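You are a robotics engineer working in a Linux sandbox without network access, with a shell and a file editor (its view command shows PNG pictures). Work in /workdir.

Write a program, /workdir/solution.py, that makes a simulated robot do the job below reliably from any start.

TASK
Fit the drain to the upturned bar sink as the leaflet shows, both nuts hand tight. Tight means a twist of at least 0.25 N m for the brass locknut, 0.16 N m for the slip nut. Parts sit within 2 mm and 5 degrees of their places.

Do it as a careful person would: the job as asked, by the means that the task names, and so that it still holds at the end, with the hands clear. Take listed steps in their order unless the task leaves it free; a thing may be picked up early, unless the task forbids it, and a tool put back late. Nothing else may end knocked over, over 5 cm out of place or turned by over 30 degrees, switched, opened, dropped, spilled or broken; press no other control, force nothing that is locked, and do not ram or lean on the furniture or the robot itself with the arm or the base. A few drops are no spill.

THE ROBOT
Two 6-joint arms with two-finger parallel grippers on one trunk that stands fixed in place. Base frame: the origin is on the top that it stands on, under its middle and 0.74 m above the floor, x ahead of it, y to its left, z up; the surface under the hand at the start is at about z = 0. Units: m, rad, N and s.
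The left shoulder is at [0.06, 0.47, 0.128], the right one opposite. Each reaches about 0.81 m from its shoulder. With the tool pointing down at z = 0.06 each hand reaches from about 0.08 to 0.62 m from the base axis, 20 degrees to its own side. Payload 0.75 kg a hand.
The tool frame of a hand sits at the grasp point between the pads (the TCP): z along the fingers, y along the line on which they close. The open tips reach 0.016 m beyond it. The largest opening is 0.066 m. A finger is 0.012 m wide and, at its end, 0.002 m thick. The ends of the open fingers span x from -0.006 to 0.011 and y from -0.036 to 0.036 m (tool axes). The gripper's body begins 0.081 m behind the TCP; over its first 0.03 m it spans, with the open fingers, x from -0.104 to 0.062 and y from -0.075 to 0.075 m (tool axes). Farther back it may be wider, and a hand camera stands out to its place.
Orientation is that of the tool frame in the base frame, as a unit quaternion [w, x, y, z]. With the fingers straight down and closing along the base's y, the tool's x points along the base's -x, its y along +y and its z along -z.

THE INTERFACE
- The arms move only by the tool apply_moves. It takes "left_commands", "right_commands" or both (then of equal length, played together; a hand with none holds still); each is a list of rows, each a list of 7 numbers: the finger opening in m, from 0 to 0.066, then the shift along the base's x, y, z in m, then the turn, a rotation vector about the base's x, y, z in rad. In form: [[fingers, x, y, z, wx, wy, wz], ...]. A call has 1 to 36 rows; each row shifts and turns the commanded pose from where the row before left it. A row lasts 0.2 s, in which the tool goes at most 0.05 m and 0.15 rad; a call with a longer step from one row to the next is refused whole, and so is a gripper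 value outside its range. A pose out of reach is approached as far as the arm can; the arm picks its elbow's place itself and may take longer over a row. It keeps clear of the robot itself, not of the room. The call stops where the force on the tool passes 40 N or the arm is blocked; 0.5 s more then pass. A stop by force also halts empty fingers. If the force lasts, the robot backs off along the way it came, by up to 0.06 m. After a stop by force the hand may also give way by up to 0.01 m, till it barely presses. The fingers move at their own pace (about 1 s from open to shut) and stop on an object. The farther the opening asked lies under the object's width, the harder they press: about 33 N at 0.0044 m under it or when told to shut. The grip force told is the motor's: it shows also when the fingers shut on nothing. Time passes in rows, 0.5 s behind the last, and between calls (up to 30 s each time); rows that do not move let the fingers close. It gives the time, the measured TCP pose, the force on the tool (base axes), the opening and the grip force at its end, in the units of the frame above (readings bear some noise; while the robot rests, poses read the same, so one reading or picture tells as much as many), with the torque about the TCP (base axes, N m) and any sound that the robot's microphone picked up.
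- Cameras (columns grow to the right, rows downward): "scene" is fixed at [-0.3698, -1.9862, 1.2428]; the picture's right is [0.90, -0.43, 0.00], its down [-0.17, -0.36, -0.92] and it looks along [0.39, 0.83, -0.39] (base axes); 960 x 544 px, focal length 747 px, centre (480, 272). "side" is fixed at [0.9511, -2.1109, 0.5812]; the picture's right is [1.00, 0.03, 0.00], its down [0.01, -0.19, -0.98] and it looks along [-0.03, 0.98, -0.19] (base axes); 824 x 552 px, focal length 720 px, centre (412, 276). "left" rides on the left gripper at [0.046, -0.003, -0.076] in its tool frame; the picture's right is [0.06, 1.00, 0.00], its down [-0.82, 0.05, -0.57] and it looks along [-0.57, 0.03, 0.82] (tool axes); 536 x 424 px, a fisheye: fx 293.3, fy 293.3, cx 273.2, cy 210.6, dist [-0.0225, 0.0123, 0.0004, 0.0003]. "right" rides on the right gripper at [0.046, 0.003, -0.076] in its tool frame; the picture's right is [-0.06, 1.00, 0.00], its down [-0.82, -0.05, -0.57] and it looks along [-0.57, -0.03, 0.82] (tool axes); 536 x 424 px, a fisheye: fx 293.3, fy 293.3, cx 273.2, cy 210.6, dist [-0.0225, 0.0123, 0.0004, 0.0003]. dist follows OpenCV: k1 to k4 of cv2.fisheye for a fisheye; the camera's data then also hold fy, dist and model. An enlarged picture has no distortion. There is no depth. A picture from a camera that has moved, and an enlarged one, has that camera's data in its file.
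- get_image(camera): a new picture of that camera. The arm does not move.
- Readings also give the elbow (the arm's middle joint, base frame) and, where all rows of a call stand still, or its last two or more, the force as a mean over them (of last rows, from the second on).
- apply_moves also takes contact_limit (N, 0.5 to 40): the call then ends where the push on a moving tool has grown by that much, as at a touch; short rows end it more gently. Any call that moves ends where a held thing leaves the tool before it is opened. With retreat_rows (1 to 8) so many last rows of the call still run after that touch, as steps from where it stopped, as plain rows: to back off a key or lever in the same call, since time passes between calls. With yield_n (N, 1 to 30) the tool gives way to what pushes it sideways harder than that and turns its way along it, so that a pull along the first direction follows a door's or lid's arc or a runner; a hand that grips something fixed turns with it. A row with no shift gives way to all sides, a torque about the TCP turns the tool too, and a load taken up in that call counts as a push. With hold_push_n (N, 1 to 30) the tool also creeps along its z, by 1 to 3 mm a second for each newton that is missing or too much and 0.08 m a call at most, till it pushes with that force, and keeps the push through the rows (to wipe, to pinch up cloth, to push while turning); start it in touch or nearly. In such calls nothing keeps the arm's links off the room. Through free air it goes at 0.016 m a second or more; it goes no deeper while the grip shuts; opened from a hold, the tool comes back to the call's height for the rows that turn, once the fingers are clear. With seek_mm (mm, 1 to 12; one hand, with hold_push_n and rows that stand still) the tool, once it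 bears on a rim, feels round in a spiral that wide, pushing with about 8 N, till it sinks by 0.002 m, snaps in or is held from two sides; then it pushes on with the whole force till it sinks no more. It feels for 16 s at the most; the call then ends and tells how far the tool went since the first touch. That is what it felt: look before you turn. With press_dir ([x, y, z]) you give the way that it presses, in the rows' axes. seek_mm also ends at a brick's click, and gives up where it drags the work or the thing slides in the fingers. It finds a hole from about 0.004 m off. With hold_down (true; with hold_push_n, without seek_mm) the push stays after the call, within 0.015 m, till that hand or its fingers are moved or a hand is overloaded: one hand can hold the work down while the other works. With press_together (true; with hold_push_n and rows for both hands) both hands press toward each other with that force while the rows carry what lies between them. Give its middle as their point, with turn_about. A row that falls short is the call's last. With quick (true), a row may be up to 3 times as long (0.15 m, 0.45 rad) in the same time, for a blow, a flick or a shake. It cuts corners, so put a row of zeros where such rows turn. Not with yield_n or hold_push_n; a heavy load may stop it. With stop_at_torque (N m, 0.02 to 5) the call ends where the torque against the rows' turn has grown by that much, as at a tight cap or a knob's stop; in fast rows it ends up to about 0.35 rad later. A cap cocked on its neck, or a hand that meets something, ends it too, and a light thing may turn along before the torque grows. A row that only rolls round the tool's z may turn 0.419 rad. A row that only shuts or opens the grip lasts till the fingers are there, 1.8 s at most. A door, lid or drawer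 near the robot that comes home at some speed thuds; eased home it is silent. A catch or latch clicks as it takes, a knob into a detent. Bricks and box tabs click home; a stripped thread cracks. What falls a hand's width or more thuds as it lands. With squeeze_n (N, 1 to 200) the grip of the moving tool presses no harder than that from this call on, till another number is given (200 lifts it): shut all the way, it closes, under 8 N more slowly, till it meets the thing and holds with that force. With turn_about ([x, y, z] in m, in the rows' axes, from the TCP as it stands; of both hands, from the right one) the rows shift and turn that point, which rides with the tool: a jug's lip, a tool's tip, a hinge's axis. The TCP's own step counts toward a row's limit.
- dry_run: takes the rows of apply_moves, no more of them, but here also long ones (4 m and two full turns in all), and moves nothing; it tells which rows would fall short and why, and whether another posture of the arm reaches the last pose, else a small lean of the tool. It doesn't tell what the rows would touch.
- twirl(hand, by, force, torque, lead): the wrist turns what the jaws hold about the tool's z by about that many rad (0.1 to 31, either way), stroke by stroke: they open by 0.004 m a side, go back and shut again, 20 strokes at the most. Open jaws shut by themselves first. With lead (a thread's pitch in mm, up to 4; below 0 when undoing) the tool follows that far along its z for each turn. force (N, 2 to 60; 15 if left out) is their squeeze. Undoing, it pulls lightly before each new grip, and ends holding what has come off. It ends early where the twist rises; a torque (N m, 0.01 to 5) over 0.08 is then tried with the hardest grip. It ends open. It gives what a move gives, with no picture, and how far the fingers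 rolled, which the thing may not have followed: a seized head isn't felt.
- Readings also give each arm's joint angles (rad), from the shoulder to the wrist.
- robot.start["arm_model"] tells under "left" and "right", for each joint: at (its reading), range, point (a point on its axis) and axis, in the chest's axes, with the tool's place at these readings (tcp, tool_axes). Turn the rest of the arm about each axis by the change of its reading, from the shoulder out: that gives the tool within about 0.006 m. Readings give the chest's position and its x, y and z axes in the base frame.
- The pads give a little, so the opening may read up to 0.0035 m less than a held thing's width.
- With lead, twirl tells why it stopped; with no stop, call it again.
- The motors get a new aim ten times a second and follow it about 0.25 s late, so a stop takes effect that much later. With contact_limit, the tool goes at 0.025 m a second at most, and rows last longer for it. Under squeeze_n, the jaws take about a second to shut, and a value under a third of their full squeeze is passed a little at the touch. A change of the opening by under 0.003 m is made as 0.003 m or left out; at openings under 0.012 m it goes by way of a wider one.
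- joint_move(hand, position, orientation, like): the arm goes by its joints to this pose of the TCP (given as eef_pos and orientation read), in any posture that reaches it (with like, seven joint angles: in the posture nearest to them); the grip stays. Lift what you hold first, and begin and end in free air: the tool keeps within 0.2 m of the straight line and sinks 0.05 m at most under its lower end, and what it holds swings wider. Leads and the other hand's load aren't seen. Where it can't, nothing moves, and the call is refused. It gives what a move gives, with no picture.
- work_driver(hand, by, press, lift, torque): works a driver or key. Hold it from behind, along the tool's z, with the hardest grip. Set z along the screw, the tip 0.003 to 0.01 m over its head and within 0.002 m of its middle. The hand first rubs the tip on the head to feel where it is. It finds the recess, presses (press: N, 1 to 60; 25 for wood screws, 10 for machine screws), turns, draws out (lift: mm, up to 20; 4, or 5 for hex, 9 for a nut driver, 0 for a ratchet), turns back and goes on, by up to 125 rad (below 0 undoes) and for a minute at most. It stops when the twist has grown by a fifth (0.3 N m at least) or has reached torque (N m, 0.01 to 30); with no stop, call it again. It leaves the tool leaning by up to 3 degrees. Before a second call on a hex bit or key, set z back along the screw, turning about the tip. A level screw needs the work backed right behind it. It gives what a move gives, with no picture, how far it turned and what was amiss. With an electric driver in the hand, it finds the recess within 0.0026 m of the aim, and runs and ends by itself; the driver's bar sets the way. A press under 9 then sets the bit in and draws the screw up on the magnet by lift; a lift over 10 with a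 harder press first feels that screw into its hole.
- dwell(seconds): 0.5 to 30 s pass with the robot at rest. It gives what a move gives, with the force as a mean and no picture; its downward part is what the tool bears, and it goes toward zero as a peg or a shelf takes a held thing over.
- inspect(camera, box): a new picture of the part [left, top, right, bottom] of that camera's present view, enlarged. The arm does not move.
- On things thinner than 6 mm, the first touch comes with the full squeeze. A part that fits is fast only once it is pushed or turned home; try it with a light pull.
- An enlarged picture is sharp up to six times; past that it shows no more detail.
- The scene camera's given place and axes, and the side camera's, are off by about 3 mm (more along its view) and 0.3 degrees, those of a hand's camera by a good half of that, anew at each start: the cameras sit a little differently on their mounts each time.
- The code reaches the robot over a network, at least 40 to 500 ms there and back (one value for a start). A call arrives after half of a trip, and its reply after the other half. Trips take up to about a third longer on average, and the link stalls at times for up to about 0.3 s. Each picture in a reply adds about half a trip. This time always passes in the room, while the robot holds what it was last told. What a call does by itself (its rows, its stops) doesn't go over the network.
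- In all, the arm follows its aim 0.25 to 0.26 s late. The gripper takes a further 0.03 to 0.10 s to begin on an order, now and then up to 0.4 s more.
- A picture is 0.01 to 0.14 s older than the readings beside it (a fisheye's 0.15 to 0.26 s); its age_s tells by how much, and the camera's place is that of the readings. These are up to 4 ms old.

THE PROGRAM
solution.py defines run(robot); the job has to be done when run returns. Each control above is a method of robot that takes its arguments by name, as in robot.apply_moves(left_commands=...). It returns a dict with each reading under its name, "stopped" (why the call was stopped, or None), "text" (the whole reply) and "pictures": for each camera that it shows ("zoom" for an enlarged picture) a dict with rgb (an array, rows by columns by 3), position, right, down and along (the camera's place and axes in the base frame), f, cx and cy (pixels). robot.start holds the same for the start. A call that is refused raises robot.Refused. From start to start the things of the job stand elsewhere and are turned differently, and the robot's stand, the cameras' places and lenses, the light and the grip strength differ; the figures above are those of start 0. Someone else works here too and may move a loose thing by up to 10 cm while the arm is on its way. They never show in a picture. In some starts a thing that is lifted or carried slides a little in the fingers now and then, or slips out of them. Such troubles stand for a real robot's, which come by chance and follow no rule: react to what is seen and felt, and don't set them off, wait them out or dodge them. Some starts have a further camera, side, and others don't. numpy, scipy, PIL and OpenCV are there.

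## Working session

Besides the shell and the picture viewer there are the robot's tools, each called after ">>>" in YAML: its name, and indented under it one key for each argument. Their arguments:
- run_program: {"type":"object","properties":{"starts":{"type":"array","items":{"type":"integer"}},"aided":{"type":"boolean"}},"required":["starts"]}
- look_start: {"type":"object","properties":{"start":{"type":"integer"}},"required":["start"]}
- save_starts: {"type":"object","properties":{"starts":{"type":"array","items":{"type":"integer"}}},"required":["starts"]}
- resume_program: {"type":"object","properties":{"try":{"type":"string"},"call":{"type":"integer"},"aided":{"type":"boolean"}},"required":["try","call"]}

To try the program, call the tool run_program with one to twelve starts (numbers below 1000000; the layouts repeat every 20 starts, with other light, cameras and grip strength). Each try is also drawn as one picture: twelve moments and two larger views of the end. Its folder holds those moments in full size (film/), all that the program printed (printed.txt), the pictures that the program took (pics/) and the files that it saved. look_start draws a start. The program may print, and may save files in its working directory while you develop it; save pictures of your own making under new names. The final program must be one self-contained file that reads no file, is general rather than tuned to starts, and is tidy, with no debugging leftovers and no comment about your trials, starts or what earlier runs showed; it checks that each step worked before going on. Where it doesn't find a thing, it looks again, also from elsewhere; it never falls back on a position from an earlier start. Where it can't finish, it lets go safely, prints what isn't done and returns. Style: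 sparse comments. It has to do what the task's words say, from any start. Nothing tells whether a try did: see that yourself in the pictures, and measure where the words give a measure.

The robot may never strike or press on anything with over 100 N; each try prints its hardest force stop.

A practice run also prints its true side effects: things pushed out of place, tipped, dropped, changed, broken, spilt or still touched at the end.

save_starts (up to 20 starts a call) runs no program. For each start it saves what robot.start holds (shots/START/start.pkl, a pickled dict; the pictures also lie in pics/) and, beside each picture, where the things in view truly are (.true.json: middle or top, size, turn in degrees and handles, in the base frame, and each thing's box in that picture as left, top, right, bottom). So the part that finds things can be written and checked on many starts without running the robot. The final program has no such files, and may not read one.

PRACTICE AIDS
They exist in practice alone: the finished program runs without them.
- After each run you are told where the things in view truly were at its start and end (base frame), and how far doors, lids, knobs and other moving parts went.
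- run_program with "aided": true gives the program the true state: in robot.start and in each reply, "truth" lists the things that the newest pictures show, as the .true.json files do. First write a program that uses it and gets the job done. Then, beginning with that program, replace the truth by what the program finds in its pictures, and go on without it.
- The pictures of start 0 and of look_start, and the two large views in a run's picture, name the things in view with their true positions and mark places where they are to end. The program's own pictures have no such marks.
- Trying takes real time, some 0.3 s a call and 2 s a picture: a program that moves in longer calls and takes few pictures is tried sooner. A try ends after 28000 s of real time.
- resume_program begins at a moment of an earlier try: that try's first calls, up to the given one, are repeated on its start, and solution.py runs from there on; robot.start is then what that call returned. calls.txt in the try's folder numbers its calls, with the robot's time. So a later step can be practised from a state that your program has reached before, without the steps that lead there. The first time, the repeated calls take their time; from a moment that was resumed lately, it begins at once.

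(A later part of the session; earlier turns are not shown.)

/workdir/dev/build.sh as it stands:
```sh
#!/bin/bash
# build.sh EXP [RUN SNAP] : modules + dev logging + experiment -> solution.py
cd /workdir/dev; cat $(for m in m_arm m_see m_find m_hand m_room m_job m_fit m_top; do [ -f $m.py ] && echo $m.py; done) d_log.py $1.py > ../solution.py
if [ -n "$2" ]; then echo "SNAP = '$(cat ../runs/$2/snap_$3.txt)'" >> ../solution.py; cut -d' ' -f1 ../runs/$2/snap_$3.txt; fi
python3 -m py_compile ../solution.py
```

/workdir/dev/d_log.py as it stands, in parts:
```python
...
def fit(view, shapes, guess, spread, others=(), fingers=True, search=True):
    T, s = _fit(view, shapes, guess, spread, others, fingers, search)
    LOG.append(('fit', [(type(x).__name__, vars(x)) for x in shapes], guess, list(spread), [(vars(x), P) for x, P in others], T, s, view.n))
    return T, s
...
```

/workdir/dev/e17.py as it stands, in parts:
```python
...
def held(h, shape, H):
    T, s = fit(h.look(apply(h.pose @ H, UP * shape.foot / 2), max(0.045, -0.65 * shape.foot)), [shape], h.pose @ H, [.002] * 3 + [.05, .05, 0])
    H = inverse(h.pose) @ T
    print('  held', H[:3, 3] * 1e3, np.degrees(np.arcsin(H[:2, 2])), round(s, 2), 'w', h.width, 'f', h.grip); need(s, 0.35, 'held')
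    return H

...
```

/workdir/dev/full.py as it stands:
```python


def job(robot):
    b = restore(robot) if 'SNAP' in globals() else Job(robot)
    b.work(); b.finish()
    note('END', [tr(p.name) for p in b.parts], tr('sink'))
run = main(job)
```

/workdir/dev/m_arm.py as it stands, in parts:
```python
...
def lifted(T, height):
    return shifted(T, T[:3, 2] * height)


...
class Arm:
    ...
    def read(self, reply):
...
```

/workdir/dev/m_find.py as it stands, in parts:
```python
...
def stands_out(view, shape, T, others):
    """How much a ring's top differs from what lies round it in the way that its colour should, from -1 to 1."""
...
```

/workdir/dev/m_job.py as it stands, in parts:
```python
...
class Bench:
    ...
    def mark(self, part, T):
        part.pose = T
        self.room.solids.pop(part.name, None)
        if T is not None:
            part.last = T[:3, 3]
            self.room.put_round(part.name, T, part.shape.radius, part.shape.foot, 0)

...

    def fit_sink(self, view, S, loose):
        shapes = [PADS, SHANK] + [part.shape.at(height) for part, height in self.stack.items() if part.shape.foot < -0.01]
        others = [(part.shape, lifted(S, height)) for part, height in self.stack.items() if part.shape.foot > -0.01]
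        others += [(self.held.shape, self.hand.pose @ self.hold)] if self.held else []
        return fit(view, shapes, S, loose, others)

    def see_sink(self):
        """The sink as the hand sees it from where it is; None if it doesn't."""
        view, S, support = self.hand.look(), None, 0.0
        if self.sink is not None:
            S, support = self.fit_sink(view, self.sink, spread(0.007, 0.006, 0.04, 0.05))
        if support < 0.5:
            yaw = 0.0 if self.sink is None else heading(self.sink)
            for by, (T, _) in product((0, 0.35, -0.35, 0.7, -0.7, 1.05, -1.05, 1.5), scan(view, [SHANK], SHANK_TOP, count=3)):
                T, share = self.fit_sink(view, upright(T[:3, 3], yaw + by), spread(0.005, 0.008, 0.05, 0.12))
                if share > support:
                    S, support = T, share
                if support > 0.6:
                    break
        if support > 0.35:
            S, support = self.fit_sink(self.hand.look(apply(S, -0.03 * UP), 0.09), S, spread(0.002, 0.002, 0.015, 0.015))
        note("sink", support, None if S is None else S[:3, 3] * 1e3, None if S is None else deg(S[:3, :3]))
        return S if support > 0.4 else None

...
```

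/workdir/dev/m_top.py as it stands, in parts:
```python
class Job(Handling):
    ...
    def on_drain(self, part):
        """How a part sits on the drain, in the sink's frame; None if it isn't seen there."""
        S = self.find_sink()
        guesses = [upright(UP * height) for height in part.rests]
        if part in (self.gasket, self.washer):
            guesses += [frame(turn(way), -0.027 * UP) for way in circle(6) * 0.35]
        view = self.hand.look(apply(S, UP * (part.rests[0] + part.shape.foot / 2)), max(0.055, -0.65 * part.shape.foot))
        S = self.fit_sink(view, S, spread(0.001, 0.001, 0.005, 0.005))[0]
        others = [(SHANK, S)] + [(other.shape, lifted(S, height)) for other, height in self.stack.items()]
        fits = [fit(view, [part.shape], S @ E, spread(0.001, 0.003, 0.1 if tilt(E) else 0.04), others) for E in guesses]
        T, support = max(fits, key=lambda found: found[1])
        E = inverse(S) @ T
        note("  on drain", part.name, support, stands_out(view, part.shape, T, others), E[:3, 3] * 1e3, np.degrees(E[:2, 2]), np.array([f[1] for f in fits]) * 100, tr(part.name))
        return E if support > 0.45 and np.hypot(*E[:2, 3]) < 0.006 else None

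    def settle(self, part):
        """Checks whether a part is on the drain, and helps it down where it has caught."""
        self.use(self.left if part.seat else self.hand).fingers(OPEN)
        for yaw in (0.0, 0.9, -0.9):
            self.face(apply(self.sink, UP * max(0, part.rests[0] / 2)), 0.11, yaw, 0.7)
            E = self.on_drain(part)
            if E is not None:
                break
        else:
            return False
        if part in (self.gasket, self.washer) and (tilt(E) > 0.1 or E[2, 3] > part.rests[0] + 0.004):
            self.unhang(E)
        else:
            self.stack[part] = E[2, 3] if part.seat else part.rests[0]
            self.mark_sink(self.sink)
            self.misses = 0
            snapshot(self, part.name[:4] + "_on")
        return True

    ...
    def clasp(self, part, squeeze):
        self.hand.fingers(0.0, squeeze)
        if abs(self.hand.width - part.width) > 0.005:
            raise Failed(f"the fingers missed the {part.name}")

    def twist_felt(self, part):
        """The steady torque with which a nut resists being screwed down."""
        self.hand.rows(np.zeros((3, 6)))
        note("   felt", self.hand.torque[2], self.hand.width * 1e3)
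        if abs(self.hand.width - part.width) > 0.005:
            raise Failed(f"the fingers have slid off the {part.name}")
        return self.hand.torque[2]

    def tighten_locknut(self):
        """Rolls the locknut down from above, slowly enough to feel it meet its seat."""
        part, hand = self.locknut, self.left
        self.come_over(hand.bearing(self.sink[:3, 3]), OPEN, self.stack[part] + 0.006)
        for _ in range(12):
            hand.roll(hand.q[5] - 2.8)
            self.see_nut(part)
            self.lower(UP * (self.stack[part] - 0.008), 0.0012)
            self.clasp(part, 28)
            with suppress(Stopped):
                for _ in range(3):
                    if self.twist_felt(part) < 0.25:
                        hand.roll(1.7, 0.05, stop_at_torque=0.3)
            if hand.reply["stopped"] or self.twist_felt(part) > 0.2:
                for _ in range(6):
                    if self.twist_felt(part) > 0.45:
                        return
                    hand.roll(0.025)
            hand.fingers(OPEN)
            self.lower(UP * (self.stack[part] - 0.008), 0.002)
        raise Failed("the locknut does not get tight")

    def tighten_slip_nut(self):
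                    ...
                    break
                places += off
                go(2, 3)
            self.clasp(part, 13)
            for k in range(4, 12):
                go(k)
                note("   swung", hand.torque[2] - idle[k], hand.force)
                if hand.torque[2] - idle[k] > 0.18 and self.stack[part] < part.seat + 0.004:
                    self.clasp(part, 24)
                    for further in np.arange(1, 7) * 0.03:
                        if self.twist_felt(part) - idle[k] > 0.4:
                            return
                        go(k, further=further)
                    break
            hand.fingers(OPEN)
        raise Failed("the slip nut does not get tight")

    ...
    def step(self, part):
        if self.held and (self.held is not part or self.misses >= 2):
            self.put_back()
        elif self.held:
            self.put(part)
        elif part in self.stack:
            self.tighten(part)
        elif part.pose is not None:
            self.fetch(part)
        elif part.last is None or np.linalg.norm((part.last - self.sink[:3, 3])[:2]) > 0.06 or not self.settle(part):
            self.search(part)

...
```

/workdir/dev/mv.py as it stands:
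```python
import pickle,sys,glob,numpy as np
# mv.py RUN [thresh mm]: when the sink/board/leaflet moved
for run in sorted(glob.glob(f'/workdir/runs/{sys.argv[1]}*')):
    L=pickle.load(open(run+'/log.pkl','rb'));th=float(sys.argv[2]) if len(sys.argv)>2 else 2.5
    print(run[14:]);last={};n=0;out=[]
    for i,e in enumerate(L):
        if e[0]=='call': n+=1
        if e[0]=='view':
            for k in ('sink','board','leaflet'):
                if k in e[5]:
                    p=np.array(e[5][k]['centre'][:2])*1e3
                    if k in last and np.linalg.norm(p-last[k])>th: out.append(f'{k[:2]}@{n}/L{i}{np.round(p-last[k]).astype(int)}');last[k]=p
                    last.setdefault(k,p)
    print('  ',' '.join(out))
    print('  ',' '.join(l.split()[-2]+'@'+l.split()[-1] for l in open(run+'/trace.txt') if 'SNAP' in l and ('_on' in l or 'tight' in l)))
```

```bash
cd /workdir/dev; cat > ed.py <<'E'
def sub(f,a,b):
    s=open(f).read();assert s.count(a)==1,(f,a,s.count(a));open(f,'w').write(s.replace(a,b))
def cut(f,a,b,new):
    s=open(f).read();i=s.index(a);j=s.index(b,i);open(f,'w').write(s[:i]+new+s[j:])
E
python3 - <<'E'
from ed import *
sub('m_job.py','''        others += [(self.held.shape, self.hand.pose @ self.hold)] if self.held else []
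        return fit(view, shapes, S, loose, others)
''','''        others += [(part.shape, lifted(S, part.rests[0])) for part in self.parts if self.unchecked(part)]
        others += [(self.held.shape, self.hand.pose @ self.hold)] if self.held else []
        return fit(view, shapes, S, loose, others)
''')
sub('m_job.py','''    def fit_sink(self''','''    def unchecked(self, part):
        """Whether a part was last known at the drain and has yet to be seen on it."""
        lost = part.pose is None and part.last is not None and part is not self.held
        return lost and np.linalg.norm((part.last - self.sink[:3, 3])[:2]) < 0.06

    def fit_sink(self''')
sub('m_job.py','return S if support > 0.4 else None','return S if support > 0.35 else None')
sub('m_job.py','''        if support > 0.35:
            S, support''','''        if support > 0.3:
            S, support''')
sub('m_top.py','elif part.last is None or np.linalg.norm((part.last - self.sink[:3, 3])[:2]) > 0.06 or not self.settle(part):','elif not self.unchecked(part) or not self.settle(part):')
sub('m_top.py','''        return E if support > 0.45 and np.hypot''','''        support += 0.3 * stands_out(view, part.shape, T, others)
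        return E if support > 0.52 and np.hypot''')
sub('m_top.py','0.11, yaw, 0.7)','0.11, yaw, 0.7 if self.tailpiece in self.stack else 0.55)')
sub('m_top.py','self.clasp(part, 28)','self.clasp(part, 30)')
sub('m_top.py','''                for _ in range(6):
                    if self.twist_felt(part) > 0.45:''','''                for _ in range(7):
                    if self.twist_felt(part) > 0.5:''')
sub('m_top.py','self.clasp(part, 24)','self.clasp(part, 28)')
sub('m_top.py','''        if part in self.stack:
            del self.stack[part]
            self.mark(part, None)
''','''        doubted = [part]
        if part is self.slip_nut and self.misses != 1 and np.linalg.norm((hand.pose - self.sink)[:2, 3]) < 0.06:
            doubted.append(self.tailpiece)
        for other in doubted:
            if self.stack.pop(other, None) is not None:
                self.mark(other, None)
''')
E
./build.sh full; cat > st.sh <<'E'
#!/bin/bash
# st.sh RUN : short account of each start
cd /workdir/dev; python3 mv.py $1 4 | sed 's/\(bo\|le\)@[^]]*\] *//g' > /tmp/mv.txt
for r in ../runs/$1_*; do n=$(basename $r); grep -A2 -x $n /tmp/mv.txt | tr -s ' \n' ' '; echo; t=$r/trace.txt
echo "   drain: $(grep 'on drain' $t | sed 's/slip nut/slip/' | awk '{printf "%s %s/%s%s ", substr($6,1,4),$7,$8,($NF=="0)"?"":"^" $NF)}')"
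echo "   sinkmin $(grep '] sink' $t | awk '{print $5}' | sort -n | head -3 | tr '\n' ' ') ins $(grep -c 'IN?' $t) relay $(grep -c relay $t) lock $(grep -B6 'SNAP lock_tight' $t | grep felt | tail -2 | awk '{printf "%s ",$5}') slip $(grep -B6 'SNAP slip_tight' $t | grep felt | tail -2 | awk '{printf "%s ",$5}') fric $(grep -o 'friction \[.*' $t | head -1 | cut -c10-)"
grep -E "FAILED|STOP" $t | grep -v "torque grew" | cut -c1-120 | head -12 | sed 's/^/   /'; done
E
chmod +x st.sh
```

```text
(no output)
```

>>> run_program:
  starts: [4,8,9,10,11,12]
  aided: true

```text
start 4: the program ran to its end; ended at 873 s after 601 calls; force stops 0; side effects: none; picture: runs/058_start4/film.png
truly, at the start (base frame, m): drain gasket middle [0.172, -0.156, 0.023], turned -92.0 degrees; friction washer middle [0.169, -0.252, 0.022], turned -92.0 degrees; flanged tailpiece middle [0.344, -0.21, 0.058], turned -92.0 degrees; brass locknut middle [0.25, -0.193, 0.019], turned -102.0 degrees; slip nut middle [0.325, -0.282, 0.022], turned -61.0 degrees; drain parts board middle [0.254, -0.207, 0.01], turned -92.0 degrees; sink drain leaflet middle [0.505, -0.14, 0.133], turned -91.0 degrees
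truly, at the end (base frame, m): drain gasket middle [0.253, 0.04, 0.107], turned -98.0 degrees; friction washer middle [0.251, 0.039, 0.111], turned -36.0 degrees; flanged tailpiece middle [0.252, 0.04, 0.197], turned -68.0 degrees; brass locknut middle [0.252, 0.04, 0.119], turned -67.0 degrees; slip nut middle [0.252, 0.04, 0.149], turned 2.0 degrees; drain parts board middle [0.253, -0.207, 0.01], turned -92.0 degrees; sink drain leaflet middle [0.505, -0.14, 0.133], turned -91.0 degrees
real 1266 cpu 34 pictures 220

start 8: the program ran to its end; ended at 1152 s after 691 calls; force stops 0; side effects: none; picture: runs/058_start8/film.png
truly, at the start (base frame, m): drain gasket middle [0.17, -0.113, 0.023], turned -92.0 degrees; friction washer middle [0.166, -0.209, 0.022], turned -92.0 degrees; flanged tailpiece middle [0.341, -0.169, 0.058], turned -92.0 degrees; brass locknut middle [0.37, -0.261, 0.015], turned -15.0 degrees; slip nut middle [0.37, -0.095, 0.022], turned 117.0 degrees; sink drain leaflet middle [0.522, -0.2, 0.133], turned -90.0 degrees; drain parts board middle [0.251, -0.165, 0.01], turned -92.0 degrees
truly, at the end (base frame, m): drain gasket middle [0.251, 0.091, 0.107], turned -66.0 degrees; friction washer middle [0.251, 0.091, 0.111], turned -39.0 degrees; flanged tailpiece middle [0.251, 0.092, 0.197], turned -63.0 degrees; brass locknut middle [0.251, 0.091, 0.119], turned 83.0 degrees; slip nut middle [0.251, 0.091, 0.149], turned 163.0 degrees; sink drain leaflet middle [0.522, -0.2, 0.133], turned -90.0 degrees; drain parts board middle [0.251, -0.166, 0.01], turned -93.0 degrees; upturned bar sink middle [0.251, 0.091, 0.076], turned -90.0 degrees
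Trying again: the right arm was stopped in row 6 (right hand): the held thing left the tool; the commanded pose is now the measured one.
real 1516 cpu 45 pictures 259

start 9: the program ran to its end; ended at 1030 s after 625 calls; force stops 0; side effects: none; picture: runs/058_start9/film.png
truly, at the start (base frame, m): drain gasket middle [0.183, -0.079, 0.023], turned -88.0 degrees; friction washer middle [0.185, -0.175, 0.022], turned -88.0 degrees; flanged tailpiece middle [0.357, -0.122, 0.058], turned -88.0 degrees; brass locknut middle [0.271, -0.05, 0.019], turned 171.0 degrees; slip nut middle [0.288, -0.196, 0.022], turned -174.0 degrees; drain parts board middle [0.267, -0.125, 0.01], turned -88.0 degrees; sink drain leaflet middle [0.531, -0.111, 0.133], turned -90.0 degrees; screen panel middle [0.76, 0.37, 0.149], turned -90.0 degrees; upturned bar sink middle [0.252, 0.14, 0.076], turned -90.0 degrees
truly, at the end (base frame, m): drain gasket middle [0.253, 0.14, 0.107], turned -58.0 degrees; friction washer middle [0.252, 0.14, 0.111], turned -34.0 degrees; flanged tailpiece middle [0.253, 0.141, 0.197], turned -83.0 degrees; brass locknut middle [0.252, 0.141, 0.119], turned -163.0 degrees; slip nut middle [0.252, 0.141, 0.149], turned 153.0 degrees; upturned bar sink middle [0.252, 0.141, 0.076], turned -90.0 degrees; drain parts board middle [0.267, -0.125, 0.01], turned -88.0 degrees
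real 1359 cpu 37 pictures 230

start 10: the program ran to its end; ended at 976 s after 637 calls; force stops 0; side effects: none; picture: runs/058_start10/film.png
truly, at the start (base frame, m): drain gasket middle [0.269, -0.122, 0.023], turned -90.0 degrees; friction washer middle [0.269, -0.218, 0.022], turned -90.0 degrees; flanged tailpiece middle [0.442, -0.17, 0.058], turned -90.0 degrees; brass locknut middle [0.367, -0.122, 0.019], turned -90.0 degrees; slip nut middle [0.451, -0.244, 0.022], turned 120.0 degrees; upturned bar sink middle [0.352, 0.09, 0.076], turned -90.0 degrees; drain parts board middle [0.352, -0.17, 0.01], turned -90.0 degrees; sink drain leaflet middle [0.622, -0.17, 0.133], turned -87.0 degrees
truly, at the end (base frame, m): drain gasket middle [0.348, 0.095, 0.107], turned -43.0 degrees; friction washer middle [0.347, 0.094, 0.111], turned -43.0 degrees; flanged tailpiece middle [0.347, 0.095, 0.197], turned -48.0 degrees; brass locknut middle [0.347, 0.095, 0.119], turned -41.0 degrees; slip nut middle [0.347, 0.095, 0.149], turned 24.0 degrees; drain parts board middle [0.351, -0.171, 0.01], turned -90.0 degrees; upturned bar sink middle [0.347, 0.095, 0.076], turned -91.0 degrees
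Trying again: the right arm was stopped in row 6 (right hand): the held thing left the tool; the commanded pose is now the measured one.
real 1318 cpu 36 pictures 225

start 11: the program ran to its end; ended at 852 s after 554 calls; force stops 0; side effects: none; picture: runs/058_start11/film.png
truly, at the start (base frame, m): drain gasket middle [0.169, -0.122, 0.023], turned -90.0 degrees; friction washer middle [0.169, -0.218, 0.022], turned -90.0 degrees; flanged tailpiece middle [0.342, -0.17, 0.058], turned -90.0 degrees; brass locknut middle [0.282, -0.089, 0.019], turned -12.0 degrees; slip nut middle [0.284, -0.26, 0.022], turned 178.0 degrees; sink drain leaflet middle [0.511, -0.201, 0.133], turned -92.0 degrees; drain parts board middle [0.252, -0.17, 0.01], turned -90.0 degrees; screen panel middle [0.76, 0.32, 0.149], turned -90.0 degrees
truly, at the end (base frame, m): drain gasket middle [0.253, 0.09, 0.107], turned -59.0 degrees; friction washer middle [0.252, 0.089, 0.111], turned -38.0 degrees; flanged tailpiece middle [0.252, 0.091, 0.197], turned -64.0 degrees; brass locknut middle [0.252, 0.09, 0.119], turned 29.0 degrees; slip nut middle [0.252, 0.09, 0.149], turned -117.0 degrees; sink drain leaflet middle [0.511, -0.201, 0.133], turned -92.0 degrees; drain parts board middle [0.252, -0.172, 0.01], turned -90.0 degrees; upturned bar sink middle [0.252, 0.09, 0.076], turned -90.0 degrees
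real 1232 cpu 32 pictures 201

start 12: the program ran to its end; ended at 1012 s after 658 calls; force stops 0; side effects: none; picture: runs/058_start12/film.png
truly, at the start (base frame, m): drain gasket middle [0.211, -0.058, 0.023], turned -96.0 degrees; friction washer middle [0.201, -0.153, 0.022], turned -96.0 degrees; flanged tailpiece middle [0.378, -0.123, 0.058], turned -96.0 degrees; brass locknut middle [0.308, -0.068, 0.019], turned -96.0 degrees; slip nut middle [0.28, -0.216, 0.019], turned -131.0 degrees; upturned bar sink middle [0.302, 0.14, 0.076], turned -90.0 degrees; drain parts board middle [0.288, -0.114, 0.01], turned -96.0 degrees; sink drain leaflet middle [0.576, -0.133, 0.133], turned -92.0 degrees
truly, at the end (base frame, m): drain gasket middle [0.3, 0.143, 0.107], turned -41.0 degrees; friction washer middle [0.3, 0.141, 0.111], turned -42.0 degrees; flanged tailpiece middle [0.299, 0.142, 0.197], turned -85.0 degrees; brass locknut middle [0.299, 0.142, 0.119], turned -77.0 degrees; slip nut middle [0.299, 0.142, 0.149], turned -104.0 degrees; upturned bar sink middle [0.299, 0.142, 0.076], turned -90.0 degrees
real 1397 cpu 37 pictures 238
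```

```bash
cd /workdir/dev; ./st.sh 058
```

```text
058_start10 si@265/L550[-4 4] gask_on@80 wash_on@124 lock_on@193 lock_tight@285 tail_on@334 slip_on@411 slip_tight@636 
   drain: gask 0.64/1.00 wash 0.67/1.00 lock 0.73/0.28 tail 0.72/0.00 slip 0.64/0.38 
   sinkmin 0.60 0.64 0.68  ins 2 relay 1 lock 0.45 0.68  slip 0.39 0.84  fric [0.7 0.5 0.4 0.8 0.7 1. ] [0.5 0.6 0.4 0.8 0.7 0.4]
   [141 L322 176s] STOP stopped in row 6 (right hand): the held thing left the tool; the commanded pose is now the measured
   [141 L322 176s] FAILED the right arm was stopped in row 6 (right hand): the held thing left the tool; the commanded pose
058_start11 gask_on@83 wash_on@125 lock_on@168 lock_tight@262 tail_on@313 slip_on@369 slip_tight@553 
   drain: gask 0.69/0.97 wash 0.65/1.00 lock 0.83/0.65 tail 0.74/0.00 slip 0.58/0.43 
   sinkmin 0.61 0.66 0.68  ins 2 relay 0 lock 0.20 0.58  slip 0.38 0.55  fric [0.5 0.6 0.7 0.8 0.7 1. ] [0.5 0.5 0.4 0.8 0.7 0.7]
058_start12 gask_on@82 wash_on@126 lock_on@170 lock_tight@289 tail_on@366 slip_on@442 slip_tight@657 
   drain: gask 0.70/0.99 wash 0.58/1.00 lock 0.78/0.64 tail 0.68/0.00 slip 0.63/0.34 
   sinkmin 0.66 0.66 0.67  ins 2 relay 1 lock 0.48 0.61  slip 0.54 0.67  fric [0.5 0.7 0.8 0.8 0.7 0.8] [0.5 0.6 0.5 0.8 0.7 1. ]
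058_start4 gask_on@91 wash_on@134 lock_on@177 lock_tight@267 tail_on@345 slip_on@393 slip_tight@600 
   drain: gask 0.67/1.00 wash 0.66/1.00 lock 0.80/0.68 tail 0.72/0.00 slip 0.64/0.51 
   sinkmin 0.61 0.63 0.67  ins 3 relay 0 lock 0.47 0.58  slip 0.38 0.55  fric [0.4 0.7 0.5 0.8 0.7 0.7] [0.4 0.7 0.6 0.8 0.7 1. ]
058_start8 gask_on@122 wash_on@171 lock_on@235 lock_tight@333 tail_on@385 slip_on@450 slip_tight@690 
   drain: gask 0.63/0.60^22) gask 0.59/0.97 wash 0.62/1.00 lock 0.82/0.65 tail 0.62/0.00 slip 0.73/0.38 
   sinkmin 0.62 0.66 0.66  ins 2 relay 2 lock 0.48 0.62  slip 0.39 0.80  fric [0.8 0.7 0.9 0.8 0.5 1. ] [0.5 0.6 0.4 0.8 0.7 0.9]
   [186 L434 260s] STOP stopped in row 6 (right hand): the held thing left the tool; the commanded pose is now the measured
   [186 L434 260s] FAILED the right arm was stopped in row 6 (right hand): the held thing left the tool; the commanded pose
058_start9 gask_on@81 wash_on@128 lock_on@173 lock_tight@273 tail_on@323 slip_on@398 slip_tight@624 
   drain: gask 0.61/0.99 wash 0.70/1.00 lock 0.72/0.61 tail 0.52/0.00 slip 0.63/0.43 
   sinkmin 0.59 0.59 0.67  ins 2 relay 1 lock 0.13 0.51  slip 0.40 0.64  fric [0.7 0.6 0.7 0.8 0.7 0.5] [1.  0.6 0.4 0.4 0.7 0.8]
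```

```bash
cd /workdir/dev; ls; wc -l m_*.py d_log.py full.py; cat build.sh; ls ../runs | tail -20
```

```text
a1.py
a2.py
a3.py
a4.py
a5.py
a6.py
bak
bak2
base0.py
build.sh
c1.py
c2.py
cal.py
cam0.py
d_log.py
data.py
e1.py
e10.py
e11.py
e12.py
e13.py
e14.py
e15.py
e16.py
e17.py
e18.py
e19.py
e2.py
e20.py
e21.py
e22.py
e23.py
e24.py
e25.py
e26.py
e27.py
e28.py
e29.py
e3.py
e30.py
e31.py
e4.py
e5.py
e6.py
e7.py
e8.py
e9.py
ed.py
f1.py
fp.py
full.py
g1.py
g2.py
g3.py
gh.py
gv.py
jd.py
jt.py
k1.py
k2.py
k3.py
k4.py
k5.py
lay.py
lib.py
m_arm.py
m_find.py
m_fit.py
m_hand.py
m_job.py
m_room.py
m_see.py
m_top.py
mv.py
nh.py
old
plot.py
rt.py
s1.py
s2.py
s3.py
s4.py
sc.py
sf.py
st.sh
sv.py
t1.py
t2.py
t3.py
x_job.py
  283 m_arm.py
   50 m_find.py
  236 m_fit.py
   30 m_hand.py
  276 m_job.py
   85 m_room.py
  254 m_see.py
  238 m_top.py
   74 d_log.py
    7 full.py
 1533 total
#!/bin/bash
# build.sh EXP [RUN SNAP] : modules + dev logging + experiment -> solution.py
cd /workdir/dev; cat $(for m in m_arm m_see m_find m_hand m_room m_job m_fit m_top; do [ -f $m.py ] && echo $m.py; done) d_log.py $1.py > ../solution.py
if [ -n "$2" ]; then echo "SNAP = '$(cat ../runs/$2/snap_$3.txt)'" >> ../solution.py; cut -d' ' -f1 ../runs/$2/snap_$3.txt; fi
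python3 -m py_compile ../solution.py
051_start1
051_start2
051_start3
051_start5
051_start6
051_start7
052_start7
053_start7
054_start6
055_start6
056_start6
057_start1
057_start2
057_start6
058_start10
058_start11
058_start12
058_start4
058_start8
058_start9
```

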